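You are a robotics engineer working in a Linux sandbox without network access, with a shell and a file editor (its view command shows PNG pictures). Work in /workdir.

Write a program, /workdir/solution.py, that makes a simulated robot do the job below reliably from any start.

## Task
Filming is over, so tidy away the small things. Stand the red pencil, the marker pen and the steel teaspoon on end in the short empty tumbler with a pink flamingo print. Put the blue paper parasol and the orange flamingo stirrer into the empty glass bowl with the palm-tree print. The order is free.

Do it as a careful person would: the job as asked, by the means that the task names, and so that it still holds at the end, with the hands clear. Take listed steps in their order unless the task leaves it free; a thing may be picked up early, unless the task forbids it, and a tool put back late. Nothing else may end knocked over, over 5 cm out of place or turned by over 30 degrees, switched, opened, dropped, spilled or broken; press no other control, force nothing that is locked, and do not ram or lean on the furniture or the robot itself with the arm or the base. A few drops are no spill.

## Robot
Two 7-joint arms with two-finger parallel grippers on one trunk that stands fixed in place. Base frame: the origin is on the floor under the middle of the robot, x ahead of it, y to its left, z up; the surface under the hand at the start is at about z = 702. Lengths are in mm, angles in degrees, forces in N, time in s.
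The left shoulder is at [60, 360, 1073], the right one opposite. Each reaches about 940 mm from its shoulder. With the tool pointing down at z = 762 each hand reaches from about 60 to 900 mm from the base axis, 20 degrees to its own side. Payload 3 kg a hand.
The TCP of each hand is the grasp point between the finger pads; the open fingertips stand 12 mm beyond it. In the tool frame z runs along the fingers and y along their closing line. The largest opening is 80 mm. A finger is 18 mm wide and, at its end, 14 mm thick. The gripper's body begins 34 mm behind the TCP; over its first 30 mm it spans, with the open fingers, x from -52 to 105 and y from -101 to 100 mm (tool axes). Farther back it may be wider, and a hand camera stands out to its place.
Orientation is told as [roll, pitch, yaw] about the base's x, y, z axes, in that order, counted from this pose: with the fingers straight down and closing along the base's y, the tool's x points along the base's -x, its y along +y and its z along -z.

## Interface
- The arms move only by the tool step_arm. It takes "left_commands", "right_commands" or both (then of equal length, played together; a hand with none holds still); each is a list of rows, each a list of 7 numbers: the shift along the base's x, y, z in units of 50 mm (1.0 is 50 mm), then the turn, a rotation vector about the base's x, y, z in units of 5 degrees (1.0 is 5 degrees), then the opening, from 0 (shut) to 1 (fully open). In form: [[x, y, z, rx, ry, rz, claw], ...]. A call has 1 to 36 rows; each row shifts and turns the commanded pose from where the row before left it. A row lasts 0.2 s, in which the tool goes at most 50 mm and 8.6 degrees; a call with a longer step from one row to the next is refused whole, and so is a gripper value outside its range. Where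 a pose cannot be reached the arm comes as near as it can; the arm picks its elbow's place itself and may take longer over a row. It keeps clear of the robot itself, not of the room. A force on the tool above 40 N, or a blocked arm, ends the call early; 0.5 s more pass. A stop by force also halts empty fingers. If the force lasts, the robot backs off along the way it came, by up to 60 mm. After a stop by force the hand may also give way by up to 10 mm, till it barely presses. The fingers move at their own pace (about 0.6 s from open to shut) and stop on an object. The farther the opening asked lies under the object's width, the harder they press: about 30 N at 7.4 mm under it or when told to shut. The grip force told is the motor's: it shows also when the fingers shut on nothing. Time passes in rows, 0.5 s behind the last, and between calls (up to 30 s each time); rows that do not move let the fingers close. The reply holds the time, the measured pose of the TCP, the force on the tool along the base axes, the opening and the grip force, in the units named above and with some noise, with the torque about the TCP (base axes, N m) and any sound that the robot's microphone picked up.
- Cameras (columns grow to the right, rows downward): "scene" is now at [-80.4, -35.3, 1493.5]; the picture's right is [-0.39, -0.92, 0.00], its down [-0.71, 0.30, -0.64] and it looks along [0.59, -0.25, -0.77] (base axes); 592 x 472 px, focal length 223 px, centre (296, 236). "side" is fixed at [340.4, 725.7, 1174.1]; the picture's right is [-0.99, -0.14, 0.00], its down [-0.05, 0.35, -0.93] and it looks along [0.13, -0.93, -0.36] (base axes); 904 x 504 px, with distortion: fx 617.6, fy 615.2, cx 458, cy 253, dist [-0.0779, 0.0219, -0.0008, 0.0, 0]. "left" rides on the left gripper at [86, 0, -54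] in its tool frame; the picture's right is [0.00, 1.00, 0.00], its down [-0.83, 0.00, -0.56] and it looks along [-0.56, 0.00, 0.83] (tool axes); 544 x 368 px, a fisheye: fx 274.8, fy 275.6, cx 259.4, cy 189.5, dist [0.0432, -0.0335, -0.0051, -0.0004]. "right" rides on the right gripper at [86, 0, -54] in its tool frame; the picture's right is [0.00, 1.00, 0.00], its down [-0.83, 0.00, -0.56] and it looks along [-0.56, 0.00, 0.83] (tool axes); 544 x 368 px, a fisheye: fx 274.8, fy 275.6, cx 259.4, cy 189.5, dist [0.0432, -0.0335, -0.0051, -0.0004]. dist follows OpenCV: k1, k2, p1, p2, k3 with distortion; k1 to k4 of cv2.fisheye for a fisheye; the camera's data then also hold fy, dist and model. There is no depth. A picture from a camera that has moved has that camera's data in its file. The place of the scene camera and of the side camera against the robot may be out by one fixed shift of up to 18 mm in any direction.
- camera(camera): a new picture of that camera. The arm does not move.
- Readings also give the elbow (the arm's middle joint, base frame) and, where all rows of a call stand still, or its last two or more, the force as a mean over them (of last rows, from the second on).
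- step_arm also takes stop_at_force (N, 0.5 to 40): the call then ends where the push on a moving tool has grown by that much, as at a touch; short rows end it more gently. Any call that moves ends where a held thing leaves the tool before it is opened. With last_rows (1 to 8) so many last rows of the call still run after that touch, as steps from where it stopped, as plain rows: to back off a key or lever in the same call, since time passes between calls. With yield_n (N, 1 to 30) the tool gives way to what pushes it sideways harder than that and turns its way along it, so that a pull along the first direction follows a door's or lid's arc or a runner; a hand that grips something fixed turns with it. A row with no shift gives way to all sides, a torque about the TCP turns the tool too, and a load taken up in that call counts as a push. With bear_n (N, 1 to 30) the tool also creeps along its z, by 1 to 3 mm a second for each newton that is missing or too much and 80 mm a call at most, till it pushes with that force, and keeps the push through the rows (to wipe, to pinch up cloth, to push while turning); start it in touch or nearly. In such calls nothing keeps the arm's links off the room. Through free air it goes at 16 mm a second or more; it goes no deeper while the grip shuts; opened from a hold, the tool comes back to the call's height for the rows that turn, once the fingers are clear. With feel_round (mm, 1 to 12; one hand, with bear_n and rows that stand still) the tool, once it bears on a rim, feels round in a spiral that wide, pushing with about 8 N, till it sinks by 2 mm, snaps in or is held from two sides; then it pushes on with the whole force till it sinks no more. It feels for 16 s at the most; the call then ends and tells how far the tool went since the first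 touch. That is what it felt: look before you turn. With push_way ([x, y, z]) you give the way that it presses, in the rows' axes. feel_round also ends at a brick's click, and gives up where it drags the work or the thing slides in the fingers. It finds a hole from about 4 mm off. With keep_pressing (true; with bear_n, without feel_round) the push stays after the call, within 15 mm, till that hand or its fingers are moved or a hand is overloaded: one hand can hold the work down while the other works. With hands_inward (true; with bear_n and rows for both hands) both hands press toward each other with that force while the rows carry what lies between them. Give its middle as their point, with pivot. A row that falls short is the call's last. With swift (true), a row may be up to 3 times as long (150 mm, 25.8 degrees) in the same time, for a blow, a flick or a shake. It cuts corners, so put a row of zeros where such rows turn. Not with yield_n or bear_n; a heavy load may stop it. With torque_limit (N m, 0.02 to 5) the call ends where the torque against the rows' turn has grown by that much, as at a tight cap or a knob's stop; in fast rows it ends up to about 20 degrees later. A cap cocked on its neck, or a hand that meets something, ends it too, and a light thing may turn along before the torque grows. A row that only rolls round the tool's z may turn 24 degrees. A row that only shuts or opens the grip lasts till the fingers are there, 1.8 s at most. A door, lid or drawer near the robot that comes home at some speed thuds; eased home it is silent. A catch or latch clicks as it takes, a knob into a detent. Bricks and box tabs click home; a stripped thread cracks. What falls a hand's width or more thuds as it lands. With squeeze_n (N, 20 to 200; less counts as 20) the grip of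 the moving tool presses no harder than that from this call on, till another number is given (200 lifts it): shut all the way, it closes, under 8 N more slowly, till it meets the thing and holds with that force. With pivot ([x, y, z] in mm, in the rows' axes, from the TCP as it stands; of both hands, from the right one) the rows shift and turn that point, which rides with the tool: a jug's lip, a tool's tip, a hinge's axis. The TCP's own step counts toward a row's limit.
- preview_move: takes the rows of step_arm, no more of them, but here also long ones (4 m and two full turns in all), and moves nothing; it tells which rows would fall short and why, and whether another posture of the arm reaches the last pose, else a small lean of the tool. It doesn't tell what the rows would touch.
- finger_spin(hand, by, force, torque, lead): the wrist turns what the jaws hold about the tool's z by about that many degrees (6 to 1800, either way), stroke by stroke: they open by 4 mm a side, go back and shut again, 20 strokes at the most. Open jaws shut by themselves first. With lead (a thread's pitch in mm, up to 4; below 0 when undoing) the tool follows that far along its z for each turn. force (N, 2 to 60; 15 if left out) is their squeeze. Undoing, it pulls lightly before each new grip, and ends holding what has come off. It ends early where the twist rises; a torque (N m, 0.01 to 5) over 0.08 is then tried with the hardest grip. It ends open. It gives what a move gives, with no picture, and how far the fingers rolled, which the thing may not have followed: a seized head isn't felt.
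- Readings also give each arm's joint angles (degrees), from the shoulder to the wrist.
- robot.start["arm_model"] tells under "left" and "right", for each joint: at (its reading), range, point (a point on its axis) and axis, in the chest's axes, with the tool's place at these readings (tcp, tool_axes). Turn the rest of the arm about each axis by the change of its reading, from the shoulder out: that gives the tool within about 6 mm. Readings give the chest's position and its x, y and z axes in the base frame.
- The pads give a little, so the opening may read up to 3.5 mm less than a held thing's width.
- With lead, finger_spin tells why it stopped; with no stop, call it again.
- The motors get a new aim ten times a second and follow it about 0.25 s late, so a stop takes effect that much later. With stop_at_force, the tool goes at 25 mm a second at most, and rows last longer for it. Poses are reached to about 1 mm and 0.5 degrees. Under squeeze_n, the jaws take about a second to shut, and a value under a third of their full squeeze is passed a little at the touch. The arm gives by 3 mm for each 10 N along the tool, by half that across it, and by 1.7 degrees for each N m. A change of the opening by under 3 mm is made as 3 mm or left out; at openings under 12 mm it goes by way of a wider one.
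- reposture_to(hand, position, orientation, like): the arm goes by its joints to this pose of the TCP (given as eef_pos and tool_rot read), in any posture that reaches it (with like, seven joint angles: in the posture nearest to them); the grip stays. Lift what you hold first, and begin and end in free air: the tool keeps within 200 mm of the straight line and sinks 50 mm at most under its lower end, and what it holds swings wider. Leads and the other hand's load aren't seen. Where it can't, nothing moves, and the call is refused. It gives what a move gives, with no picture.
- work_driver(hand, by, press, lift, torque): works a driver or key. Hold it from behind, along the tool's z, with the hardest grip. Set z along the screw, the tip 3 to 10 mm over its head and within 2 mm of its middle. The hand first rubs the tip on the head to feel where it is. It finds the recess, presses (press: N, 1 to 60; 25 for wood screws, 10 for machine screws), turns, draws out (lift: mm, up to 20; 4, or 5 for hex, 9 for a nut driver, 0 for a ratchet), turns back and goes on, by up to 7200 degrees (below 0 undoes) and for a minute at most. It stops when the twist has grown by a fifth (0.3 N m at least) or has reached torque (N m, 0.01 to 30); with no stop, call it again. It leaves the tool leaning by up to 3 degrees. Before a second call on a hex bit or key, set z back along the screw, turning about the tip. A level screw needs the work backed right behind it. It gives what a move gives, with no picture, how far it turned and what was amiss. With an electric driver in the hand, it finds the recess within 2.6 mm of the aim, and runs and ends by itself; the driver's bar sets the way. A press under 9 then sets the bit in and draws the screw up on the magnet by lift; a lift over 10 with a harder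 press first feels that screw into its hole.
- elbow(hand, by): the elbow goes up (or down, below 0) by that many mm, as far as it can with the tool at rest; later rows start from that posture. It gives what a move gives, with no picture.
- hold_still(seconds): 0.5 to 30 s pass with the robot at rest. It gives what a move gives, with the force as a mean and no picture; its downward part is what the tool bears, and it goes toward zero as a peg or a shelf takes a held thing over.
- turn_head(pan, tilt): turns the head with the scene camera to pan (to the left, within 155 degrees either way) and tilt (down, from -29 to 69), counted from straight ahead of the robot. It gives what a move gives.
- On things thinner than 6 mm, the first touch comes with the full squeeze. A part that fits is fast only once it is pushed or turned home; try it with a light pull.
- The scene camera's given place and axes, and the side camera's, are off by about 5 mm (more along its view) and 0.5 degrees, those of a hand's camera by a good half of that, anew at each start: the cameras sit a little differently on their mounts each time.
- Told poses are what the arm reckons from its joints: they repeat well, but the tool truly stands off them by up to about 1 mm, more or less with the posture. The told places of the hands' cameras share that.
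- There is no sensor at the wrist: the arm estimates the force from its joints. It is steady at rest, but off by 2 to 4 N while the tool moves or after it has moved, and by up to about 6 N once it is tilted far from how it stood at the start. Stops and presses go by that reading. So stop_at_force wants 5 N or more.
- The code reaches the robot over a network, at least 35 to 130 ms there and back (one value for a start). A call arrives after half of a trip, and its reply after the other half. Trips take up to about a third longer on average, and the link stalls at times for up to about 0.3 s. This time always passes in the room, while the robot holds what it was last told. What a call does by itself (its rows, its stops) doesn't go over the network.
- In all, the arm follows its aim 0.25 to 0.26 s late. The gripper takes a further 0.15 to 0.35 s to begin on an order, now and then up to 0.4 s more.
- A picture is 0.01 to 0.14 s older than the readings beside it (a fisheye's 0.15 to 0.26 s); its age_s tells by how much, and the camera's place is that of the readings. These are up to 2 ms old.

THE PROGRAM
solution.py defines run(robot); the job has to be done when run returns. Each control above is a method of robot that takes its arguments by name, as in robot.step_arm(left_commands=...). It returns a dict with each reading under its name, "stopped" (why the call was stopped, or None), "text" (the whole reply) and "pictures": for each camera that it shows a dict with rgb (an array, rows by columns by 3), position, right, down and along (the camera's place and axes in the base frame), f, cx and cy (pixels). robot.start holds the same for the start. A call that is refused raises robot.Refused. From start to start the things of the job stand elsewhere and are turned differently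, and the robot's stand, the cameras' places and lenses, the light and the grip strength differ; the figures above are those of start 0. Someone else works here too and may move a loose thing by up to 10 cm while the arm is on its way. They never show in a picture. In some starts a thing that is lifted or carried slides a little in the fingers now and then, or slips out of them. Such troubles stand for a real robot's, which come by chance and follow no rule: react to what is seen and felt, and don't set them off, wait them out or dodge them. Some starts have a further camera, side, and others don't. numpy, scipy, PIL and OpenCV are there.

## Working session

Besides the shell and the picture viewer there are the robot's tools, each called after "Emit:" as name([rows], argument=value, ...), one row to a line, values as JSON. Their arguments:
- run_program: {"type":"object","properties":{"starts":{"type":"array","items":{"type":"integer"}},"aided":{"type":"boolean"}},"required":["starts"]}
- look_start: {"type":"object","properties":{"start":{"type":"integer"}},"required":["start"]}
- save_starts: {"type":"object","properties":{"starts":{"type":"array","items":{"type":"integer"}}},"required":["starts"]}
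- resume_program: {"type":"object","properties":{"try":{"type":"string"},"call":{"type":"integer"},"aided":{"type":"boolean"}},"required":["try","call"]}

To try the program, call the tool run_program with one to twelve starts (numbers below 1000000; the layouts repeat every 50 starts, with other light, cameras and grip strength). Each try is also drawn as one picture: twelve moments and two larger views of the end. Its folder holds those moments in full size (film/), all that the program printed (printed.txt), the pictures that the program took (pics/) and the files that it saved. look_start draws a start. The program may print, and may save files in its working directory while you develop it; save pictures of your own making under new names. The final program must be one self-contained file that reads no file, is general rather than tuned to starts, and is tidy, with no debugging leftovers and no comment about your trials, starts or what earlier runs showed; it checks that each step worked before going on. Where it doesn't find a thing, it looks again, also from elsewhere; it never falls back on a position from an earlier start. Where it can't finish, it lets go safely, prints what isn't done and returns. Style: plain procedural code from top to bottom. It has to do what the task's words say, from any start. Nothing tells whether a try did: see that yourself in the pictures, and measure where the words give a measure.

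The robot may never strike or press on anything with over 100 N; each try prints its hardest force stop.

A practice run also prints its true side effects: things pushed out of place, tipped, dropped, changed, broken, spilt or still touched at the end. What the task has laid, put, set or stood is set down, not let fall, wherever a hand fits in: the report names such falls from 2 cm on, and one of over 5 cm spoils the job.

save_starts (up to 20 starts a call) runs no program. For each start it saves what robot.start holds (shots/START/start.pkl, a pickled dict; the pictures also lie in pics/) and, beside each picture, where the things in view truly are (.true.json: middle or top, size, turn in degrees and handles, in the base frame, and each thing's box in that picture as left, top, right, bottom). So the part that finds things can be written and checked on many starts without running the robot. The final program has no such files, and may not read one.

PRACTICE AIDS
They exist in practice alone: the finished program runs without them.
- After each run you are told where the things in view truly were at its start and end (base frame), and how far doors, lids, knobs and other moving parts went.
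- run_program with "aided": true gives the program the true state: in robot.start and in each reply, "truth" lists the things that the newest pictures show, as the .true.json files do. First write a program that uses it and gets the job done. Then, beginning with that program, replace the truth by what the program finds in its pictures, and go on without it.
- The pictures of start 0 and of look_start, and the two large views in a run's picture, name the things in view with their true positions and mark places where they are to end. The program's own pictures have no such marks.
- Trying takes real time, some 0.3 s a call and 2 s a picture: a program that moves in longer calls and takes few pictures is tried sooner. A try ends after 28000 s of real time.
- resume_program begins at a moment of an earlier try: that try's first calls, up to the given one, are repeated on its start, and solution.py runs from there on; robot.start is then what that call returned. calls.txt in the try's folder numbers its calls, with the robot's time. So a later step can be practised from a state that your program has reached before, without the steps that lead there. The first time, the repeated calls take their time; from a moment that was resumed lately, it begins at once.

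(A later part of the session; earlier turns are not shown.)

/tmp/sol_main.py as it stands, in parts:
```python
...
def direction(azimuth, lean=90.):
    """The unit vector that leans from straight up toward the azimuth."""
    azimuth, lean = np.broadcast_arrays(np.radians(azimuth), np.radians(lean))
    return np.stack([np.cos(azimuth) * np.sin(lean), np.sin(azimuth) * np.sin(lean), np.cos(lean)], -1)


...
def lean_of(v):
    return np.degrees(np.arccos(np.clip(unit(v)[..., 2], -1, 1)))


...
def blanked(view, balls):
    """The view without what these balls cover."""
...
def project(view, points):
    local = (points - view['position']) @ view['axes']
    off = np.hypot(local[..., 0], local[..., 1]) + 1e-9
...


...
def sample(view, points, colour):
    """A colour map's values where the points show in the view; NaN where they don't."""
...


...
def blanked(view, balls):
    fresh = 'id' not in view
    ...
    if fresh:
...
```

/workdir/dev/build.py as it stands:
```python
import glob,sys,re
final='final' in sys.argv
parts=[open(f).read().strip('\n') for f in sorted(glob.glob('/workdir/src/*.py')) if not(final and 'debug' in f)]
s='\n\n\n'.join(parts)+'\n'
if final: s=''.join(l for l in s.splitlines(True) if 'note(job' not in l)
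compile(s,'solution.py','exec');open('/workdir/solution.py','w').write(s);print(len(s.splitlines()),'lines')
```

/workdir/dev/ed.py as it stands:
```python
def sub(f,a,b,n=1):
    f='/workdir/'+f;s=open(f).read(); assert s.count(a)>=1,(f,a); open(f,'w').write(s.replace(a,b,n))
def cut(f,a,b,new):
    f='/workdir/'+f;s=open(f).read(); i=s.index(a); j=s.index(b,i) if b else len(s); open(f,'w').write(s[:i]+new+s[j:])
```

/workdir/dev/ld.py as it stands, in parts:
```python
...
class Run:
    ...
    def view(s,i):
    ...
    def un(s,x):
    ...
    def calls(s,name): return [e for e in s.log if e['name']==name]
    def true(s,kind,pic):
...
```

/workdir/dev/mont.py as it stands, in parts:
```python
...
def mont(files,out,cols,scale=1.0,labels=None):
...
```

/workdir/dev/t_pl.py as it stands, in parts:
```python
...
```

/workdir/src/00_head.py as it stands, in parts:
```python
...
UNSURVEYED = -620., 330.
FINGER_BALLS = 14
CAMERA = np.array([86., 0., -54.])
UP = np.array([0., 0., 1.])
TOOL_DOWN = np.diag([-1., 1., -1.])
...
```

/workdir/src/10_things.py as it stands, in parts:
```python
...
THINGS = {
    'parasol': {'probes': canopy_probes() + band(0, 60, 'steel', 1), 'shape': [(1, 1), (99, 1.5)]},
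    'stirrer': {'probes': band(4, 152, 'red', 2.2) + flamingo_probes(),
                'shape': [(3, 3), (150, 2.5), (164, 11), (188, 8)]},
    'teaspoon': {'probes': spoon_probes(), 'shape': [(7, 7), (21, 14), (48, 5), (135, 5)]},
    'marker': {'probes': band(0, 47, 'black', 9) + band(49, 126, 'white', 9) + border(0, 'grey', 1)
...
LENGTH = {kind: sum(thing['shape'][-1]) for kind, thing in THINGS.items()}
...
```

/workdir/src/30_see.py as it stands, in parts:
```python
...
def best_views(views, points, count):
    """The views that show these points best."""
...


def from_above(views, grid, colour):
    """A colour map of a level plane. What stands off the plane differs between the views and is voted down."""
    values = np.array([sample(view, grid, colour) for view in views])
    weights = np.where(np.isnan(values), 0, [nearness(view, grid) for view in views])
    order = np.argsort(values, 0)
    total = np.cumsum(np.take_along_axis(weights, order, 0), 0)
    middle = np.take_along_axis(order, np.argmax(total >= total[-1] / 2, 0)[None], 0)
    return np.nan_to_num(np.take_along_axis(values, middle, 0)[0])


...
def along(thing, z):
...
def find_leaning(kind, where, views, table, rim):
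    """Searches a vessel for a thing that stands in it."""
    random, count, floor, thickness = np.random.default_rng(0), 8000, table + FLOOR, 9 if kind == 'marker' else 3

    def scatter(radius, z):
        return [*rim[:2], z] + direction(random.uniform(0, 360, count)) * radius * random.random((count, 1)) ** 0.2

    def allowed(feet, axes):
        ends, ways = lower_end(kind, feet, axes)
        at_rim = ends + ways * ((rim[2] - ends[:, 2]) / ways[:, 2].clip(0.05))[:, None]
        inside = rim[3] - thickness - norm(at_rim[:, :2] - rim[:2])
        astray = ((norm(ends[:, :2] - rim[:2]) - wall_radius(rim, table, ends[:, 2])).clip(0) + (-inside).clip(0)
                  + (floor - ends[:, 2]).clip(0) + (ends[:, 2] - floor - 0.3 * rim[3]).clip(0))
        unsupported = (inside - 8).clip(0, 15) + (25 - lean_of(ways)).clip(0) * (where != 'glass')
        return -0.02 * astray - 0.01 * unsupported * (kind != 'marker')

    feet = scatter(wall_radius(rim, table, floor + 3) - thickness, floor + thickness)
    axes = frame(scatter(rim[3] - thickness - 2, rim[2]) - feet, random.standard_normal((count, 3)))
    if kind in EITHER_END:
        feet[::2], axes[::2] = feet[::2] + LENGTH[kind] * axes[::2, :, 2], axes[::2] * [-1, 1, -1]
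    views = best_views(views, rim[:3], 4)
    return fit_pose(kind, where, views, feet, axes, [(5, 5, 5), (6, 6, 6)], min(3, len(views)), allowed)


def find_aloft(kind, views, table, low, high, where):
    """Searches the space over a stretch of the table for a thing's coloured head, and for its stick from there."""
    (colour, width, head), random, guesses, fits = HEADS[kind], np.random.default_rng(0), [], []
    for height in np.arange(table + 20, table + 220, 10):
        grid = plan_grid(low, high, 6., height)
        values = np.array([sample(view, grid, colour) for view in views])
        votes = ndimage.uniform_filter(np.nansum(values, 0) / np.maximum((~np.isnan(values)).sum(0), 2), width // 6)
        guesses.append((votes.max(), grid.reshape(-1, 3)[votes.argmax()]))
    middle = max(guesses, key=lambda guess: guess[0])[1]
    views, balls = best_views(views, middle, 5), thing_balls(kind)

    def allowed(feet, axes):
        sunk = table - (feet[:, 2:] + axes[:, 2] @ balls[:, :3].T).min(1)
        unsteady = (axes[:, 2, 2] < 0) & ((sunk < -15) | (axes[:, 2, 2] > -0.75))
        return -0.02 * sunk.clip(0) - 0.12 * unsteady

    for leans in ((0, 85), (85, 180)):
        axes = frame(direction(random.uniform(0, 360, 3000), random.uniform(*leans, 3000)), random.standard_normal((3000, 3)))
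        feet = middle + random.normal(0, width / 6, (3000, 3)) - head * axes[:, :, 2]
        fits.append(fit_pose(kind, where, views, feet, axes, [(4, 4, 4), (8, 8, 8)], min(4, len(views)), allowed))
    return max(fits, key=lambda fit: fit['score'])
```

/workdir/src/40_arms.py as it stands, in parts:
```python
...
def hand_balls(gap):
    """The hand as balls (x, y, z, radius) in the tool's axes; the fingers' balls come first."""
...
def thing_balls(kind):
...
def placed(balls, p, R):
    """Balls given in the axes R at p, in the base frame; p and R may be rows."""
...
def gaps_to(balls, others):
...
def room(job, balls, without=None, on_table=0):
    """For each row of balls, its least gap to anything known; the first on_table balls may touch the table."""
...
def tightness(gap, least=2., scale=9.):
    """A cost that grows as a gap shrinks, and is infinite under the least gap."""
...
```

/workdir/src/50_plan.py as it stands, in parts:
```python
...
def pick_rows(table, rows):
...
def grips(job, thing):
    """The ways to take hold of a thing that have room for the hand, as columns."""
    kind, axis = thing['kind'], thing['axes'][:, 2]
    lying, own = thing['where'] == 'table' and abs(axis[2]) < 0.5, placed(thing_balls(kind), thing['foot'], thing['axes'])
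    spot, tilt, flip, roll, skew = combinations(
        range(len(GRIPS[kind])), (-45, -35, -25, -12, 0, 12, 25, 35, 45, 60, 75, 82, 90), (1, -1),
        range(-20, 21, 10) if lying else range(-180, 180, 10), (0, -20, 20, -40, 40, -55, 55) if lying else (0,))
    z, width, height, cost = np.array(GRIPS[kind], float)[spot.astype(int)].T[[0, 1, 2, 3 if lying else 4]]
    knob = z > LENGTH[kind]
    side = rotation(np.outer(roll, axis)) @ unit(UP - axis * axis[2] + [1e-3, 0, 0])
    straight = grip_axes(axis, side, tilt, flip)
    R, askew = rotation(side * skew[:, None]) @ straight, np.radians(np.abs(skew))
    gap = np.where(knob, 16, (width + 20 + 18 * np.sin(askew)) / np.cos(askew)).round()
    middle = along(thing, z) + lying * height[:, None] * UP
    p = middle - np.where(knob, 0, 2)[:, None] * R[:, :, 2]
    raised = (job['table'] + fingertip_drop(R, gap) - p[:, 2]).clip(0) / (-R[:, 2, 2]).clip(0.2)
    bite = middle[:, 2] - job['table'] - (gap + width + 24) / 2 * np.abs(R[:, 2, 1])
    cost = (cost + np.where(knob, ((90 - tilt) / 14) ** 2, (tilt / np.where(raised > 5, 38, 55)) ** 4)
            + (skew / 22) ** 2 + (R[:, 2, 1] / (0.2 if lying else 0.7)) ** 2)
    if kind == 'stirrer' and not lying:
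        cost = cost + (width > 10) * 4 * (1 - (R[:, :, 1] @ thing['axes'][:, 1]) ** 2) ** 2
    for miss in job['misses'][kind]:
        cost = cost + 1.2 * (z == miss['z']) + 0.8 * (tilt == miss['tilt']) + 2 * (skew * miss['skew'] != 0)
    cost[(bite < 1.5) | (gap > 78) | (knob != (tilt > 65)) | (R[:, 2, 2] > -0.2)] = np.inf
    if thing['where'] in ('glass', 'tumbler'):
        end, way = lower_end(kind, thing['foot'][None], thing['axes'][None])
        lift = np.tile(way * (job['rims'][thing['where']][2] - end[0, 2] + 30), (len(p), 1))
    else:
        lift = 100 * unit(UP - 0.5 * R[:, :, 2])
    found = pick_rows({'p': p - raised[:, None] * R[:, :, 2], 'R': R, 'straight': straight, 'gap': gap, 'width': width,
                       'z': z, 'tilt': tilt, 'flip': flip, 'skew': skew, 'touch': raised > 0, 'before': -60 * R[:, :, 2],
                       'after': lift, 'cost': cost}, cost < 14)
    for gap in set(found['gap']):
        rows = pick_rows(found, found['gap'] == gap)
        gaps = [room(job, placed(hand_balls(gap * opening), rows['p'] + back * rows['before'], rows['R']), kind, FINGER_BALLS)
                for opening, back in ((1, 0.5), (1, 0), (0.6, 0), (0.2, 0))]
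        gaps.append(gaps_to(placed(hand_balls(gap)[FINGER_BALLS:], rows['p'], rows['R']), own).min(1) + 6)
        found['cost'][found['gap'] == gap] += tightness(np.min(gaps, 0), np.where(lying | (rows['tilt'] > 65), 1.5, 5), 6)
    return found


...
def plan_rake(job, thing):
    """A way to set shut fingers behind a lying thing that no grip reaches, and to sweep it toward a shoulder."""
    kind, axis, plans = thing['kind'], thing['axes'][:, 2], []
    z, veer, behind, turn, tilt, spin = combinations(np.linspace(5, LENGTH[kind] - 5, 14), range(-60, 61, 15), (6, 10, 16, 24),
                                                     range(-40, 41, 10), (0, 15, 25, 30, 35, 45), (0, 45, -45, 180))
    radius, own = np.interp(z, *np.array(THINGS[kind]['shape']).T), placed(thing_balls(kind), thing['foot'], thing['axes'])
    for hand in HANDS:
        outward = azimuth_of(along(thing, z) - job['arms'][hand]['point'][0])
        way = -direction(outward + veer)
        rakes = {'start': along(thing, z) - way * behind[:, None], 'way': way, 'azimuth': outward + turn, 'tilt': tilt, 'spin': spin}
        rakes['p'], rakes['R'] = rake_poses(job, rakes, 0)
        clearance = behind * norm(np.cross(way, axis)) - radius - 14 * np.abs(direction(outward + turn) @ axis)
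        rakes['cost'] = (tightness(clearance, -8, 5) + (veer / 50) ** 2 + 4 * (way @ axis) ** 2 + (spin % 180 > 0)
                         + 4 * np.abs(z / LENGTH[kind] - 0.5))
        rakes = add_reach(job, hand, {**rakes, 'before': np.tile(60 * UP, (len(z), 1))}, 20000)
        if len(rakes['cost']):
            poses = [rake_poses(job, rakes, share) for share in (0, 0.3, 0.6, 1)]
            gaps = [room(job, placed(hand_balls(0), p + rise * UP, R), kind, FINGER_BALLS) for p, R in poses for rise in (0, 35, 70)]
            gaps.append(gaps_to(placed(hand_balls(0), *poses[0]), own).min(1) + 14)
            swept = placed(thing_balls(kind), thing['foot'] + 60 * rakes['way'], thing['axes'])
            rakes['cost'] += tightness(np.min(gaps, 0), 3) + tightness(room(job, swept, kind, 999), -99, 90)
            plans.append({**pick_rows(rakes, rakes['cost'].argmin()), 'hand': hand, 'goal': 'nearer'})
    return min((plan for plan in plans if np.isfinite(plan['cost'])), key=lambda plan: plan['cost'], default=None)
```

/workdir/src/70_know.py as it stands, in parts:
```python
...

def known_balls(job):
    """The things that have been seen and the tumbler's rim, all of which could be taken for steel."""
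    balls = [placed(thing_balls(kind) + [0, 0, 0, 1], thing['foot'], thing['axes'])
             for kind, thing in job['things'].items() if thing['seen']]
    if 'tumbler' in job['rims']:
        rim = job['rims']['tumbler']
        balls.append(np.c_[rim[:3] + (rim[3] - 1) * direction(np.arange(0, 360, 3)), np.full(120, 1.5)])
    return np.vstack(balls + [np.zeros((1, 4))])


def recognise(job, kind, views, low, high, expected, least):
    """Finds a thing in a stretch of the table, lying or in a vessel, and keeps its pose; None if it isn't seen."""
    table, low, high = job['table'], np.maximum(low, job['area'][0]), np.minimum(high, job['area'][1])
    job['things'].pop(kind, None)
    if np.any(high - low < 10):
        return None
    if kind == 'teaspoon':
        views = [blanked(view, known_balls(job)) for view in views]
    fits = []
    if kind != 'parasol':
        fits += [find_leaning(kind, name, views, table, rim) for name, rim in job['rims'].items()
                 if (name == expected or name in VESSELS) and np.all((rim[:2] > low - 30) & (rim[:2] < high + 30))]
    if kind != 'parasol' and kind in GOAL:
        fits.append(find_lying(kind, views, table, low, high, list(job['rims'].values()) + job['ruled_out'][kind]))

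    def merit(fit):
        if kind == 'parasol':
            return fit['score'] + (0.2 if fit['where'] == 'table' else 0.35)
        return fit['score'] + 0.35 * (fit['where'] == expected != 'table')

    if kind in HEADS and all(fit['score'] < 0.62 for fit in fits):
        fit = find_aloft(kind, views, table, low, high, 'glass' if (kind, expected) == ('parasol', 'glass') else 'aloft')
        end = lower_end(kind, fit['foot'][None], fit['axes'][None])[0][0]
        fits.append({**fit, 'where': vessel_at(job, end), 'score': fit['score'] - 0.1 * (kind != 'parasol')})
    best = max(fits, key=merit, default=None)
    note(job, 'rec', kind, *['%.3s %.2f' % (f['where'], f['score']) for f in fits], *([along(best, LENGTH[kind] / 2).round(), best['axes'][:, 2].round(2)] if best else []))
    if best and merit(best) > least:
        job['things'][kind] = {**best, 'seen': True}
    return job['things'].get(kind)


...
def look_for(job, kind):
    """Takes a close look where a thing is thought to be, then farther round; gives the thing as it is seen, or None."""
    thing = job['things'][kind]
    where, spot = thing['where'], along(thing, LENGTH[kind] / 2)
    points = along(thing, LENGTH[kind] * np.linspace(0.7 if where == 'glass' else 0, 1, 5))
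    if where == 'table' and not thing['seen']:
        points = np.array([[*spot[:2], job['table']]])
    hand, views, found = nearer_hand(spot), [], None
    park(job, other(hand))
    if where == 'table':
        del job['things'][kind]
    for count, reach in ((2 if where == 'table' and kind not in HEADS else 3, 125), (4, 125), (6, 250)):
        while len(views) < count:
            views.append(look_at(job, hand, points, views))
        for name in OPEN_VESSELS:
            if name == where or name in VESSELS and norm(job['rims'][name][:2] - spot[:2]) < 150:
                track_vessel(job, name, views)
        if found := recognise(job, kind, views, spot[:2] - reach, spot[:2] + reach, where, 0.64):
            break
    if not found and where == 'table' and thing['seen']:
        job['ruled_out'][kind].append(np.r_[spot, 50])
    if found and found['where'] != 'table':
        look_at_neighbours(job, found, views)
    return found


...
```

```bash
cd /workdir; python3 - <<'E'
import sys;sys.path.insert(0,'dev')
from ed import *
cut('src/50_plan.py',"    for gap in set(found['gap']):","    return found",'''    under_canopy = {**job, 'rims': {name: rim for name, rim in job['rims'].items() if name != thing['where']}}
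    for gap in set(found['gap']):
        rows, by_knob = pick_rows(found, found['gap'] == gap), gap == KNOB_GAP
        hands = [placed(hand_balls(gap * opening), rows['p'] + back * rows['before'], rows['R'])
                 for opening, back in ((1, 0), (1, 0.5), (0.6, 0), (0.2, 0))]
        gaps = [room(under_canopy if by_knob else job, balls, kind, FINGER_BALLS) for balls in hands]
        gaps.append(gaps_to(hands[0][:, FINGER_BALLS:], own).min(1) + 6)
        found['cost'][found['gap'] == gap] += tightness(np.min(gaps, 0), 1.5 if lying or by_knob else 5, 6)
''')
sub('src/50_plan.py',"np.where(knob, 16, (width","np.where(knob, KNOB_GAP, (width")
sub('src/00_head.py',"FINGER_BALLS = 14\n","FINGER_BALLS = 14\nKNOB_GAP = 16\n")
sub('src/70_know.py',"- spot[:2]) < 150:","- spot[:2]) < 300:")
E
cat > dev/ov.py <<'E'
# overlay of the fit at a logged recognise: RUN kind time
import sys;sys.path.insert(0,'dev')
from ld import *
import copy
ims=[]
for a in sys.argv[1:]:
    d,kind,t=a.split(':');r=Run(d)
    e=min([e for e in r.calls('recognise') if e['args'][0]==kind],key=lambda e:abs(e['job']['now']['t']-float(t)))
    args=r.un(list(e['args']));job=copy.deepcopy(e['job']);f=recognise(job,*args) or e['out'];tr=r.true(kind,e['pic']);print(tr['centre'],tr['tilt'])
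    for v in best_views(args[1],np.array(tr['centre']),3):
        im=v['rgb'].copy()
        if f:
            for q in project(v,along(f,np.linspace(0,LENGTH[kind],12))): cv2.circle(im,tuple(q.astype(int).tolist()),1,(0,255,0),-1)
        cv2.circle(im,tuple(project(v,np.array(tr['centre'],float)).astype(int).tolist()),5,(0,255,255),1)
        ims.append(im[:,:,::-1].copy())
mont(ims,'view/a.png',3,1)
E
python3 dev/ov.py 018_start21:stirrer:329 018_start16:stirrer:447 018_start20:parasol:180
```

```text
 329 rec stirrer bow 0.77 tab 0.42 [ 694. -238.  788.] [0.43 0.45 0.78]
[768.0, -189.0, 799.0] 60
 447 rec stirrer tab 0.59 tab 0.21 [ 683. -258.  705.] [-0.93 -0.37  0.  ]
[683.0, -258.0, 705.0] 90
 180 rec parasol tab 0.56 [ 823. -161.  924.] [ 0.15 -0.03 -0.99]
[717.0, -62.0, 720.0] 70
```

View /workdir/view/a.png

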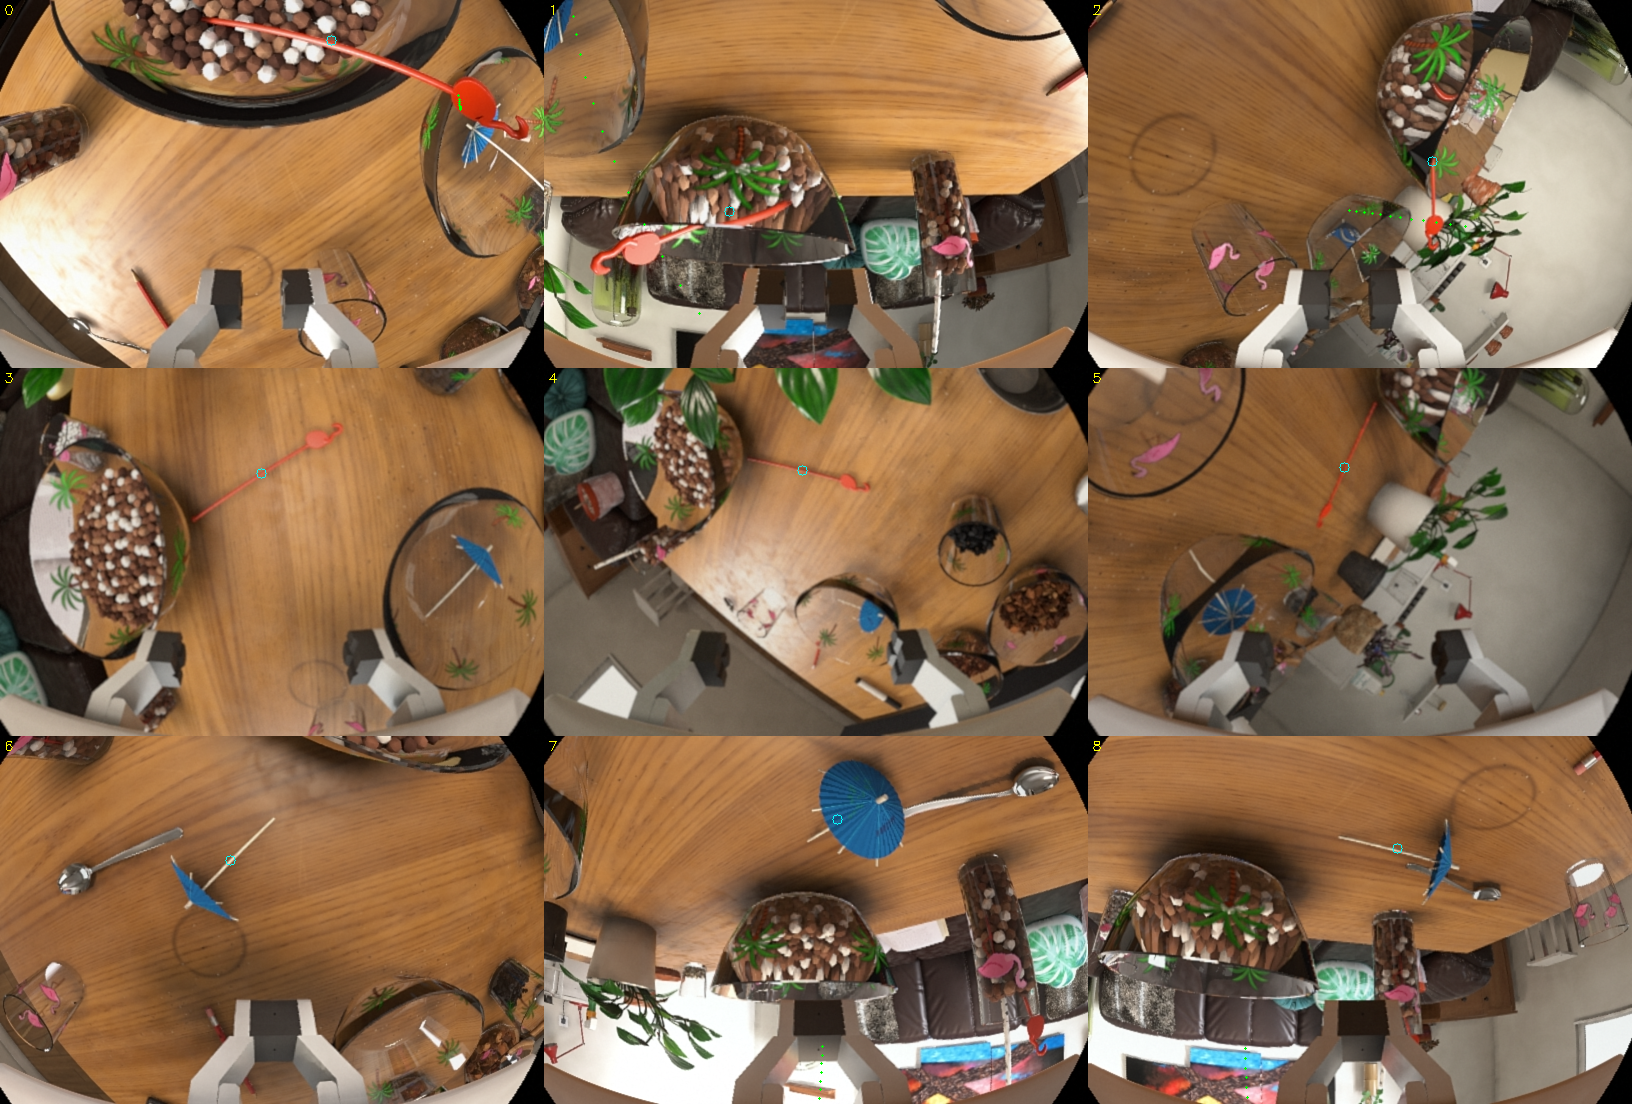

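```bash
cd /workdir; python3 - <<'E'
import sys;sys.path.insert(0,'dev')
from ed import *
sub('src/30_see.py',"(6, 6, 6)], min(3, len(views)), allowed)","(6, 6, 6)], np.clip(len(views), 2, 3), allowed)")
sub('src/30_see.py',"(8, 8, 8)], min(4, len(views)), allowed))","(8, 8, 8)], np.clip(len(views), 3, 4), allowed))")
sub('src/30_see.py',"""        values = np.array([sample(view, grid, colour) for view in views])
        votes = ndimage.uniform_filter(np.nansum(values, 0)""","""        values = np.array([np.where(lean_of(view['position'] - grid) < 72, sample(view, grid, colour), np.nan) for view in views])
        votes = ndimage.uniform_filter(np.nansum(values, 0)""")
cut('src/70_know.py',"def known_balls","def recognise",'''def lookalikes(job, kind):
    """What could be taken for this thing and has been seen, as balls: the other red thing, or all that passes for steel."""
    kinds = {'teaspoon': THINGS, 'stirrer': ['pencil'], 'pencil': ['stirrer']}.get(kind, [])
    balls = [placed(thing_balls(name) + [0, 0, 0, 1], thing['foot'], thing['axes'])
             for name, thing in job['things'].items() if thing['seen'] and name in kinds]
    if kind == 'teaspoon' and 'tumbler' in job['rims']:
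        rim = job['rims']['tumbler']
        balls.append(np.c_[rim[:3] + (rim[3] - 1) * direction(np.arange(0, 360, 3)), np.full(120, 1.5)])
    return balls


''')
sub('src/70_know.py',"""    if kind == 'teaspoon':
        views = [blanked(view, known_balls(job)) for view in views]
""","""    if balls := lookalikes(job, kind):
        views = [blanked(view, np.vstack(balls)) for view in views]
""")
sub('src/70_know.py',"""        if kind == 'parasol':
            return fit['score'] + (0.2 if fit['where'] == 'table' else 0.35)
        return fit['score'] + 0.35 * (fit['where'] == expected != 'table')
""","""        if fit['where'] == 'table':
            return fit['score'] + {'parasol': 0.2, 'stirrer': 0.1}.get(kind, 0)
        return fit['score'] + 0.35 * (fit['where'] == expected or kind == 'parasol')
""")
sub('src/70_know.py',"'score': fit['score'] - 0.1 * (kind != 'parasol')}","'score': fit['score'] - 0.15 * (kind != 'parasol')}")
sub('src/50_plan.py',"(0, -20, 20, -40, 40, -55, 55) if lying else (0,))","(0, -20, 20, -40, 40, -55, 55) if lying and kind != 'stirrer' else (0,))")
sub('src/50_plan.py',"(0, 45, -45, 180))","(0, 45, -45, 90, -90, 180))")
E
python3 dev/t_pl.py 018_start21:stirrer:329 018_start16:stirrer:447 018_start16:stirrer:473 018_start20:parasol:180 018_start18:parasol:117 > /tmp/a.txt & python3 dev/t_pl.py 018_start19:stirrer:322 018_start18:stirrer:173 018_start18:stirrer:261 018_start17:stirrer:472 015_start11:stirrer:444; wait; cat /tmp/a.txt
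```

```text
 322 rec stirrer tab 0.74 [879.  18. 705.] [-0.78 -0.62  0.  ]
   -> 018_start19:stirrer:322 None 13.1s
 173 rec stirrer tum 0.04 tab 0.58 tab 0.18 [936. -34. 705.] [0.8 0.6 0. ]
   -> 018_start18:stirrer:173 None 2.9s
 261 rec stirrer tum 0.01 bow 0.00 gla 0.09 tab 0.59 tab 0.30 [935. -36. 705.] [0.8 0.6 0. ]
   -> 018_start18:stirrer:261 None 3.3s
 472 rec stirrer tab 0.83 [ 608. -231.  705.] [ 0.97 -0.23  0.  ]
   -> 018_start17:stirrer:472 None 49.1s
 444 rec stirrer bow 0.03 tab 0.82 [730. -86. 705.] [-0.23  0.97  0.  ]
   -> 015_start11:stirrer:444 {'hand': 'right', 'goal': 'bowl', 'cost': 3.9, 'total': 4.8, 'z': 110.0, 'tilt': 25.0, 'flip': 1.0, 'skew': 0.0} 0.3s
 329 rec stirrer bow 0.39 tab 0.42 tab 0.18 [ 718. -253.  705.] [-0.8 -0.6  0. ]
 447 rec stirrer tab 0.59 tab 0.16 [ 683. -258.  705.] [-0.93 -0.37  0.  ]
   -> 018_start16:stirrer:447 None 26.8s
 473 rec stirrer bow 0.06 tab 0.46 tab 0.29 [ 683. -258.  705.] [-0.93 -0.38  0.  ]
 180 rec parasol tab 0.66 [718. -62. 722.] [-0.39  0.86  0.34]
   -> 018_start20:parasol:180 {'hand': 'right', 'goal': 'bowl', 'cost': 2.3, 'total': 4.4, 'z': 106.5, 'tilt': 82.0, 'flip': 1.0, 'skew': 20.0} 4.6s
 117 rec parasol gla 0.74 [872. -30. 831.] [-0.45 -0.    0.89]
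   -> 018_start18:parasol:117 {'hand': 'right', 'goal': 'bowl', 'cost': 0.6, 'total': 2.7, 'z': 106.5, 'tilt': 82.0, 'flip': 1.0, 'skew': 0.0} 9.7s
```

```bash
cd /workdir; python3 - <<'E'
import sys;sys.path.insert(0,'dev')
from ed import *
sub('src/50_plan.py'," if lying and kind != 'stirrer' else (0,))"," if lying else (0,))")
sub('src/50_plan.py',"""    for miss in job""","""    rides_over = (skew != 0) * (18 * np.abs(R[:, 2, 0]) + 1 + job['table'] - middle[:, 2]).clip(0)
    cost = cost + 2 * rides_over
    for miss in job""")
E
cat dev/t_p.py; python3 dev/t_pl.py 018_start16:stirrer:447 & python3 dev/t_pl.py 018_start17:stirrer:472 ; wait
```

```text
import sys,json;sys.path.insert(0,'dev')
from ld import *
import collections
def truth_job(s):
    T={}
    for f in glob.glob(f'/workdir/shots/{s}/pics/*.true.json'):
        d=json.load(open(f));T.update(truth_of(d if isinstance(d,list) else d['things']))
    st=pickle.load(open(f'/workdir/shots/{s}/start.pkl','rb'))
    sh=T['paper cocktail parasol']['centre'][1]-19 if 'paper cocktail parasol' in T else T['palm-print tumbler']['centre'][1]+350;S=np.array([0,sh,0.])
    job={'table':702.,'arms':{h:arm_model(st,h) for h in HANDS},'things':{},'shifts':collections.Counter()}
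    job['corners']=np.array([[255,-520],[915,285+sh]])
    job['rims']={'tumbler':np.r_[T['flamingo tumbler']['centre'][:2],787,35.5],'bowl':np.r_[T['medium palm-print bowl']['centre'][:2],783,85],'glass':np.array([879,20+sh,862,31]),
       1:np.array([310,-180+sh,775,72]),2:np.array([330,-340+sh,775,72]),3:np.array([470,-350+sh,787,36]),4:np.array([850,-206+sh,815,113])}
    job['leaves']=np.array([[740+120*np.cos(a),-470+sh+120*np.sin(a),z,28] for a in np.arange(0,6.3,.4) for z in (800,860)])
    for k,n,h in (('pencil','pencil',705.5),('marker','marker pen',711),('teaspoon','teaspoon',709)):
        d=-direction(T[n]['yaw']);job['things'][k]={'kind':k,'foot':np.r_[T[n]['centre'][:2],h]-d*LENGTH[k]/2,'axes':frame(d,np.cross(UP,d)),'where':'table'}
    for k,pt,z,a,x in (('parasol',[851,17,869],93.5,[-.435,-.04,.9],[0,1,0]),('stirrer',[891,47,874],164.5,[0,.26,.96],[0,1,0]),('straw',[924,16,937],230,[.29,-.02,.96],[0,1,0])):
        job['things'][k]={'kind':k,'foot':pt+S-z*unit(a),'axes':frame(a,np.array(x,float)),'where':'glass'}
    return job
if __name__=='__main__':
  for s in map(int,sys.argv[1:]):
    job=truth_job(s)
    for k in GOAL:
        t0=time.time();pl=plan_move(job,job['things'][k])
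        if pl is None: print(s,k,'NONE');job['things'].pop(k);continue
        sk=norm(rotation_vector(pl['R']@pl['straight'].T))
        print(s,k[:4],pl['hand'][0],pl['goal'][:4],'%.1f/%.1f z%d t%d f%d sk%d ro%.2f'%(pl['cost'],pl['total'],pl['z'],pl['tilt'],pl['flip'],sk,pl['R'][2,1]),end=' ')
        if pl['goal']!='table':
            P=pick_rows(places_in_vessel(job,pl['hand'],pl['hold'],stances(job,k)),0);h=pl['hold'];th={'kind':k,'foot':P['p']+P['R']@h['foot'],'axes':P['R']@h['axes'],'where':GOAL[k]}
            print('| hang %d tilt %d az %d lean %d laz %d'%(125-P['before'][2]-4*(GOAL[k]=='bowl'),lean_of(-P['R'][:,2]),azimuth_of(P['R'][:,2]),lean_of(th['axes'][:,2]),azimuth_of(th['axes'][:,2])),end=' ')
            if k=='parasol':
                a=azimuth_of(th['axes'][:,2]);th['axes']=frame(direction(a,70),UP)
            if k=='teaspoon':
                a=azimuth_of(th['axes'][:,2]);th['axes']=frame(direction(a,35),UP);th['foot']=np.r_[job['rims']['tumbler'][:2],710]-22*direction(a)
            job['things'][k]=th
        else: job['things'].pop(k)
        print('%.0fs'%(time.time()-t0))
 472 rec stirrer tab 0.83 [ 608. -231.  705.] [ 0.97 -0.23  0.  ]
   -> 018_start17:stirrer:472 {'hand': 'right', 'goal': 'bowl', 'cost': 7.8, 'total': 10.4, 'z': 110.0, 'tilt': 12.0, 'flip': 1.0, 'skew': 20.0} 0.2s
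 447 rec stirrer tab 0.59 tab 0.16 [ 683. -258.  705.] [-0.93 -0.37  0.  ]
   -> 018_start16:stirrer:447 {'hand': 'right', 'goal': 'bowl', 'cost': 14.7, 'total': 16.0, 'z': 110.0, 'tilt': 12.0, 'flip': -1.0, 'skew': -40.0} 0.4s
```

```bash
cd /workdir; sed -i "s/'shifts':collections.Counter()}/'shifts':collections.Counter(),'misses':{k:[] for k in GOAL}}/" dev/t_p.py; export OMP_NUM_THREADS=1 OPENBLAS_NUM_THREADS=1; python3 dev/t_p.py $(seq 0 14) > /tmp/a.txt & python3 dev/t_p.py $(seq 15 29) > /tmp/b.txt; wait; cat /tmp/a.txt /tmp/b.txt | awk '{split($5,c,"/")} $4=="tabl" || $3=="NONE" || $9!="sk0" || c[2]>7' | cut -c1-100; cat /tmp/a.txt /tmp/b.txt | wc -l
```

```text
0 teas r tumb 2.4/5.4 z90 t12 f-1 sk19 ro-0.16 | hang 11 tilt 56 az -89 lean 21 laz -90 6s
3 teaspoon NONE
4 teas l tumb 3.9/7.0 z90 t12 f-1 sk19 ro-0.16 | hang 11 tilt 56 az 45 lean 21 laz 45 3s
7 mark r tumb 3.8/6.8 z20 t-25 f-1 sk40 ro0.00 | hang 0 tilt 53 az 103 lean 164 laz -30 5s
9 teas l tabl 2.8/9.8 z60 t-25 f1 sk0 ro-0.00 1s
14 teas l tabl 1.2/8.2 z22 t-12 f-1 sk0 ro-0.00 2s
15 teas l tumb 4.9/7.4 z90 t25 f1 sk40 ro-0.13 | hang 11 tilt 49 az -89 lean 15 laz -90 12s
21 mark r tumb 2.7/7.9 z20 t0 f1 sk0 ro-0.17 | hang 0 tilt 75 az -84 lean 164 laz 75 9s
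24 teas l tumb 1.3/6.1 z90 t0 f1 sk20 ro-0.00 | hang 11 tilt 73 az -105 lean 16 laz -104 4s
25 teas l tumb 1.3/5.0 z90 t12 f1 sk20 ro-0.00 | hang 11 tilt 62 az -89 lean 16 laz -90 6s
28 teas r tumb 2.2/6.1 z90 t0 f1 sk20 ro0.16 | hang 11 tilt 67 az -180 lean 21 laz 180 7s
29 teas l tumb 5.7/8.7 z90 t12 f1 sk40 ro0.13 | hang 11 tilt 61 az -105 lean 15 laz -105 3s
150
```

```bash
cd /workdir; python3 dev/build.py
```

```text
1487 lines
```

Emit:
run_program(starts=[22,23,24,25,27,29], aided=true)

```text
start 22: the program ran to its end; ended at 551 s after 177 calls; force stops 0; side effects: none; picture: runs/019_start22/film.png
truly, at the start (base frame, mm): pencil middle [312.0, 181.0, 706.0], turned -59.0 degrees; flamingo tumbler middle [550.0, 224.0, 745.0], turned 27.0 degrees; marker pen middle [675.0, -46.0, 711.0], turned -107.0 degrees; teaspoon middle [809.0, 228.0, 709.0], turned -85.0 degrees; paper cocktail parasol middle [871.0, 20.0, 830.0], turned -85.0 degrees; medium palm-print bowl middle [625.0, -275.0, 742.0], turned -85.0 degrees; flamingo stirrer middle [888.0, 29.0, 808.0], turned -89.0 degrees; big palm-print bowl middle [850.0, -205.0, 758.0], turned -90.0 degrees; palm-print tumbler middle [470.0, -350.0, 745.0], turned -90.0 degrees; spotted paper straw middle [892.0, 15.0, 825.0], turned -88.0 degrees; potted climbing plant middle [740.0, -470.0, 815.0], turned -90.0 degrees; tall flamingo glass middle [879.0, 21.0, 782.0], turned -90.0 degrees; small palm-print bowl middle [310.0, -180.0, 738.0], turned -90.0 degrees; small flamingo bowl middle [330.0, -340.0, 738.0], turned -90.0 degrees
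truly, at the end (base frame, mm): pencil middle [522.0, 229.0, 787.0], turned -156.0 degrees; flamingo tumbler middle [550.0, 224.0, 745.0], turned 27.0 degrees; marker pen middle [531.0, 216.0, 777.0], turned 62.0 degrees; teaspoon middle [541.0, 210.0, 768.0], turned 40.0 degrees; paper cocktail parasol middle [623.0, -274.0, 725.0], turned 36.0 degrees; medium palm-print bowl middle [625.0, -275.0, 742.0], turned -85.0 degrees; flamingo stirrer middle [590.0, -284.0, 759.0], turned -132.0 degrees; flour scoop middle [380.0, -570.0, 723.0], turned -90.0 degrees; small nursery pot middle [545.0, -520.0, 744.0], turned -90.0 degrees; wooden spoon middle [250.0, -570.0, 710.0], turned -90.0 degrees; small flamingo bowl middle [330.0, -340.0, 738.0], turned -90.0 degrees; palm-print tumbler middle [470.0, -350.0, 745.0], turned -90.0 degrees; potted tradescantia middle [316.0, -862.0, 863.0], turned -90.0 degrees; kitchen scale tare button middle [499.0, -780.0, 721.0], slid to -0.0 (shut 0.0, open 2.0)
truly, parts that move: left table drawer slides from 0 (shut) to 300 (open) mm: 0 at the start, 0 to 0 on the way, 0 at the end; pull-out reading board slides from 0 (shut) to 150 (open) mm: 150 at the start, 150 to 150 on the way, 150 at the end; kitchen scale tare button slides from 0 (shut) to 2 (open) mm: -0 at the start, -0 to -0 on the way, -0 at the end
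All put away.

start 23: the program ran to its end; ended at 639 s after 198 calls; force stops 1, the hardest at 40 N; side effects: none; picture: runs/019_start23/film.png
truly, at the start (base frame, mm): pencil middle [430.0, -24.0, 706.0], turned -88.0 degrees; flamingo tumbler middle [653.0, -41.0, 745.0], turned -124.0 degrees; marker pen middle [367.0, 12.0, 711.0], turned 116.0 degrees; teaspoon middle [736.0, 70.0, 709.0], turned -29.0 degrees; paper cocktail parasol middle [871.0, 19.0, 830.0], turned -85.0 degrees; medium palm-print bowl middle [625.0, -275.0, 742.0], turned -85.0 degrees; flamingo stirrer middle [888.0, 29.0, 808.0], turned -89.0 degrees; palm-print tumbler middle [470.0, -350.0, 745.0], turned -90.0 degrees; small palm-print bowl middle [310.0, -180.0, 738.0], turned -90.0 degrees; small flamingo bowl middle [330.0, -340.0, 738.0], turned -90.0 degrees; potted climbing plant middle [740.0, -470.0, 815.0], turned -90.0 degrees; small nursery pot middle [545.0, -520.0, 744.0], turned -90.0 degrees; spotted paper straw middle [892.0, 15.0, 825.0], turned -88.0 degrees
truly, at the end (base frame, mm): pencil middle [640.0, -21.0, 782.0], turned -60.0 degrees; flamingo tumbler middle [653.0, -41.0, 745.0], turned -124.0 degrees; marker pen middle [660.0, -23.0, 774.0], turned 114.0 degrees; teaspoon middle [634.0, -49.0, 769.0], turned 55.0 degrees; paper cocktail parasol middle [623.0, -278.0, 725.0], turned -141.0 degrees; medium palm-print bowl middle [625.0, -275.0, 742.0], turned -85.0 degrees; flamingo stirrer middle [635.0, -242.0, 759.0], turned 49.0 degrees; flour scoop middle [380.0, -570.0, 723.0], turned -90.0 degrees; small nursery pot middle [545.0, -520.0, 744.0], turned -90.0 degrees; wooden spoon middle [250.0, -570.0,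 710.0], turned -90.0 degrees; small flamingo bowl middle [330.0, -340.0, 738.0], turned -90.0 degrees; palm-print tumbler middle [470.0, -350.0, 745.0], turned -90.0 degrees; potted tradescantia middle [316.0, -862.0, 863.0], turned -90.0 degrees; kitchen scale tare button middle [499.0, -780.0, 721.0], slid to -0.0 (shut 0.0, open 2.0)
truly, parts that move: kitchen scale tare button slides from 0 (shut) to 2 (open) mm: -0 at the start, -0 to -0 on the way, -0 at the end; left table drawer slides from 0 (shut) to 300 (open) mm: 0 at the start, 0 to 0 on the way, 0 at the end; pull-out reading board slides from 0 (shut) to 150 (open) mm: 150 at the start, 150 to 150 on the way, 150 at the end
All put away.

start 24: the program ran to its end; ended at 756 s after 241 calls; force stops 1, the hardest at 40 N; side effects: none; picture: runs/019_start24/film.png
truly, at the start (base frame, mm): pencil middle [608.0, 139.0, 706.0], turned 79.0 degrees; flamingo tumbler middle [738.0, 36.0, 745.0], turned 54.0 degrees; marker pen middle [528.0, -135.0, 711.0], turned -117.0 degrees; teaspoon middle [790.0, 176.0, 709.0], turned 139.0 degrees; paper cocktail parasol middle [871.0, -31.0, 830.0], turned -85.0 degrees; medium palm-print bowl middle [625.0, -325.0, 742.0], turned -85.0 degrees; flamingo stirrer middle [888.0, -21.0, 808.0], turned -89.0 degrees; small palm-print bowl middle [310.0, -230.0, 738.0], turned -90.0 degrees; palm-print tumbler middle [470.0, -400.0, 745.0], turned -90.0 degrees; small flamingo bowl middle [330.0, -390.0, 738.0], turned -90.0 degrees; spotted paper straw middle [892.0, -35.0, 825.0], turned -88.0 degrees
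truly, at the end (base frame, mm): pencil middle [758.0, 16.0, 786.0], turned -15.0 degrees; flamingo tumbler middle [738.0, 36.0, 745.0], turned 54.0 degrees; marker pen middle [727.0, 44.0, 772.0], turned -40.0 degrees; teaspoon middle [743.0, 62.0, 777.0], turned -104.0 degrees; paper cocktail parasol middle [622.0, -321.0, 725.0], turned 12.0 degrees; medium palm-print bowl middle [625.0, -325.0, 742.0], turned -85.0 degrees; flamingo stirrer middle [591.0, -314.0, 759.0], turned 174.0 degrees; flour scoop middle [380.0, -620.0, 723.0], turned -90.0 degrees; small nursery pot middle [545.0, -570.0, 744.0], turned -90.0 degrees; small flamingo bowl middle [330.0, -390.0, 738.0], turned -90.0 degrees; palm-print tumbler middle [470.0, -400.0, 745.0], turned -90.0 degrees; wooden spoon middle [250.0, -620.0, 710.0], turned -90.0 degrees; potted climbing plant middle [740.0, -520.0, 815.0], turned -90.0 degrees
truly, parts that move: left table drawer slides from 0 (shut) to 300 (open) mm: 0 at the start, 0 to 0 on the way, 0 at the end; pull-out reading board slides from 0 (shut) to 150 (open) mm: 150 at the start, 150 to 150 on the way, 150 at the end
All put away.

start 25: the program ran to its end; ended at 535 s after 178 calls; force stops 1, the hardest at 40 N; side effects: none; picture: runs/019_start25/film.png
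truly, at the start (base frame, mm): pencil middle [487.0, 209.0, 706.0], turned -60.0 degrees; flamingo tumbler middle [802.0, 120.0, 745.0], turned 177.0 degrees; marker pen middle [327.0, -25.0, 711.0], turned -167.0 degrees; teaspoon middle [839.0, 256.0, 709.0], turned 24.0 degrees; paper cocktail parasol middle [871.0, 20.0, 830.0], turned -85.0 degrees; medium palm-print bowl middle [536.0, -204.0, 742.0], turned -5.0 degrees; flamingo stirrer middle [888.0, 29.0, 808.0], turned -89.0 degrees; palm-print tumbler middle [470.0, -350.0, 745.0], turned -90.0 degrees; big palm-print bowl middle [850.0, -205.0, 758.0], turned -90.0 degrees; potted climbing plant middle [740.0, -470.0, 815.0], turned -90.0 degrees; spotted paper straw middle [892.0, 15.0, 825.0], turned -88.0 degrees; small palm-print bowl middle [310.0, -180.0, 738.0], turned -90.0 degrees; small nursery pot middle [545.0, -520.0, 744.0], turned -90.0 degrees; tall flamingo glass middle [879.0, 21.0, 782.0], turned -90.0 degrees; small flamingo bowl middle [330.0, -340.0, 738.0], turned -90.0 degrees
truly, at the end (base frame, mm): pencil middle [774.0, 121.0, 786.0], turned -151.0 degrees; flamingo tumbler middle [802.0, 120.0, 745.0], turned 177.0 degrees; marker pen middle [795.0, 105.0, 774.0], turned 102.0 degrees; teaspoon middle [808.0, 101.0, 770.0], turned 76.0 degrees; paper cocktail parasol middle [536.0, -201.0, 725.0], turned -36.0 degrees; medium palm-print bowl middle [536.0, -204.0, 742.0], turned -5.0 degrees; flamingo stirrer middle [501.0, -199.0, 760.0], turned 165.0 degrees; flour scoop middle [380.0, -570.0, 723.0], turned -90.0 degrees; small nursery pot middle [545.0, -520.0, 744.0], turned -90.0 degrees; wooden spoon middle [250.0, -570.0, 710.0], turned -90.0 degrees; small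 flamingo bowl middle [330.0, -340.0, 738.0], turned -90.0 degrees; palm-print tumbler middle [470.0, -350.0, 745.0], turned -90.0 degrees; potted tradescantia middle [316.0, -862.0, 863.0], turned -90.0 degrees; kitchen scale tare button middle [499.0, -780.0, 721.0], slid to -0.0 (shut 0.0, open 2.0)
truly, parts that move: kitchen scale tare button slides from 0 (shut) to 2 (open) mm: -0 at the start, -0 to -0 on the way, -0 at the end; left table drawer slides from 0 (shut) to 300 (open) mm: 0 at the start, 0 to 0 on the way, 0 at the end; pull-out reading board slides from 0 (shut) to 150 (open) mm: 150 at the start, 150 to 150 on the way, 150 at the end
All put away.

start 27: the program ran to its end; ended at 547 s after 179 calls; force stops 0; side effects: none; picture: runs/019_start27/film.png
truly, at the start (base frame, mm): pencil middle [319.0, 63.0, 706.0], turned 143.0 degrees; flamingo tumbler middle [630.0, 82.0, 745.0], turned -70.0 degrees; marker pen middle [547.0, 2.0, 711.0], turned -173.0 degrees; teaspoon middle [794.0, 202.0, 709.0], turned -159.0 degrees; paper cocktail parasol middle [871.0, 19.0, 830.0], turned -85.0 degrees; medium palm-print bowl middle [595.0, -166.0, 742.0], turned -47.0 degrees; flamingo stirrer middle [888.0, 29.0, 808.0], turned -89.0 degrees; palm-print tumbler middle [470.0, -350.0, 745.0], turned -90.0 degrees; potted climbing plant middle [740.0, -470.0, 815.0], turned -90.0 degrees; big palm-print bowl middle [850.0, -206.0, 758.0], turned -90.0 degrees; spotted paper straw middle [892.0, 15.0, 825.0], turned -88.0 degrees; small nursery pot middle [545.0, -520.0, 744.0], turned -90.0 degrees; small flamingo bowl middle [330.0, -340.0, 738.0], turned -90.0 degrees; small palm-print bowl middle [310.0,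 -180.0, 738.0], turned -90.0 degrees; tall flamingo glass middle [879.0, 20.0, 782.0], turned -90.0 degrees
truly, at the end (base frame, mm): pencil middle [616.0, 70.0, 796.0], turned 81.0 degrees; flamingo tumbler middle [630.0, 82.0, 745.0], turned -70.0 degrees; marker pen middle [628.0, 60.0, 778.0], turned -140.0 degrees; teaspoon middle [622.0, 69.0, 768.0], turned 55.0 degrees; paper cocktail parasol middle [592.0, -167.0, 726.0], turned 148.0 degrees; medium palm-print bowl middle [595.0, -166.0, 742.0], turned -47.0 degrees; flamingo stirrer middle [560.0, -158.0, 759.0], turned 166.0 degrees; flour scoop middle [380.0, -570.0, 723.0], turned -90.0 degrees; small nursery pot middle [545.0, -520.0, 744.0], turned -90.0 degrees; wooden spoon middle [250.0, -570.0, 710.0], turned -90.0 degrees; small flamingo bowl middle [330.0, -340.0, 738.0], turned -90.0 degrees; palm-print tumbler middle [470.0, -350.0, 745.0], turned -90.0 degrees; potted tradescantia middle [316.0, -862.0, 863.0], turned -90.0 degrees; kitchen scale tare button middle [499.0, -780.0, 721.0], slid to -0.0 (shut 0.0, open 2.0)
truly, parts that move: kitchen scale tare button slides from 0 (shut) to 2 (open) mm: -0 at the start, -0 to -0 on the way, -0 at the end; left table drawer slides from 0 (shut) to 300 (open) mm: 0 at the start, 0 to 0 on the way, 0 at the end; pull-out reading board slides from 0 (shut) to 150 (open) mm: 150 at the start, 150 to 150 on the way, 150 at the end
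All put away.

start 29: the program ran to its end; ended at 614 s after 201 calls; force stops 0; side effects: none; picture: runs/019_start29/film.png
truly, at the start (base frame, mm): pencil middle [402.0, 165.0, 706.0], turned 160.0 degrees; flamingo tumbler middle [747.0, 187.0, 745.0], turned -166.0 degrees; marker pen middle [350.0, 43.0, 711.0], turned -112.0 degrees; teaspoon middle [877.0, 259.0, 709.0], turned 95.0 degrees; paper cocktail parasol middle [871.0, 69.0, 830.0], turned -85.0 degrees; medium palm-print bowl middle [521.0, -146.0, 742.0], turned 101.0 degrees; flamingo stirrer middle [888.0, 79.0, 808.0], turned -89.0 degrees; big palm-print bowl middle [850.0, -156.0, 758.0], turned -90.0 degrees; spotted paper straw middle [892.0, 65.0, 825.0], turned -88.0 degrees; potted climbing plant middle [740.0, -420.0, 815.0], turned -90.0 degrees; palm-print tumbler middle [470.0, -300.0, 745.0], turned -90.0 degrees
truly, at the end (base frame, mm): pencil middle [734.0, 170.0, 785.0], turned 85.0 degrees; flamingo tumbler middle [751.0, 191.0, 745.0], turned -164.0 degrees; marker pen middle [762.0, 197.0, 773.0], turned -149.0 degrees; teaspoon middle [760.0, 169.0, 773.0], turned 68.0 degrees; paper cocktail parasol middle [523.0, -142.0, 725.0], turned -52.0 degrees; medium palm-print bowl middle [521.0, -146.0, 742.0], turned 101.0 degrees; flamingo stirrer middle [491.0, -127.0, 758.0], turned 155.0 degrees; flour scoop middle [380.0, -520.0, 723.0], turned -90.0 degrees; small nursery pot middle [545.0, -470.0, 744.0], turned -90.0 degrees; wooden spoon middle [250.0, -520.0, 710.0], turned -90.0 degrees; potted tradescantia middle [316.0, -812.0, 863.0], turned -90.0 degrees; kitchen scale tare button middle [499.0, -730.0, 721.0], slid to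 -0.0 (shut 0.0, open 2.0); kitchen scale middle [585.0, -675.0, 711.0], turned -90.0 degrees; palm-print tumbler middle [470.0, -300.0, 745.0], turned -90.0 degrees; small flamingo bowl middle [330.0, -290.0, 738.0], turned -90.0 degrees
truly, parts that move: kitchen scale tare button slides from 0 (shut) to 2 (open) mm: -0 at the start, -0 to -0 on the way, -0 at the end; left table drawer slides from 0 (shut) to 300 (open) mm: 0 at the start, 0 to 0 on the way, 0 at the end; pull-out reading board slides from 0 (shut) to 150 (open) mm: 150 at the start, 150 to 150 on the way, 150 at the end
All put away.
```

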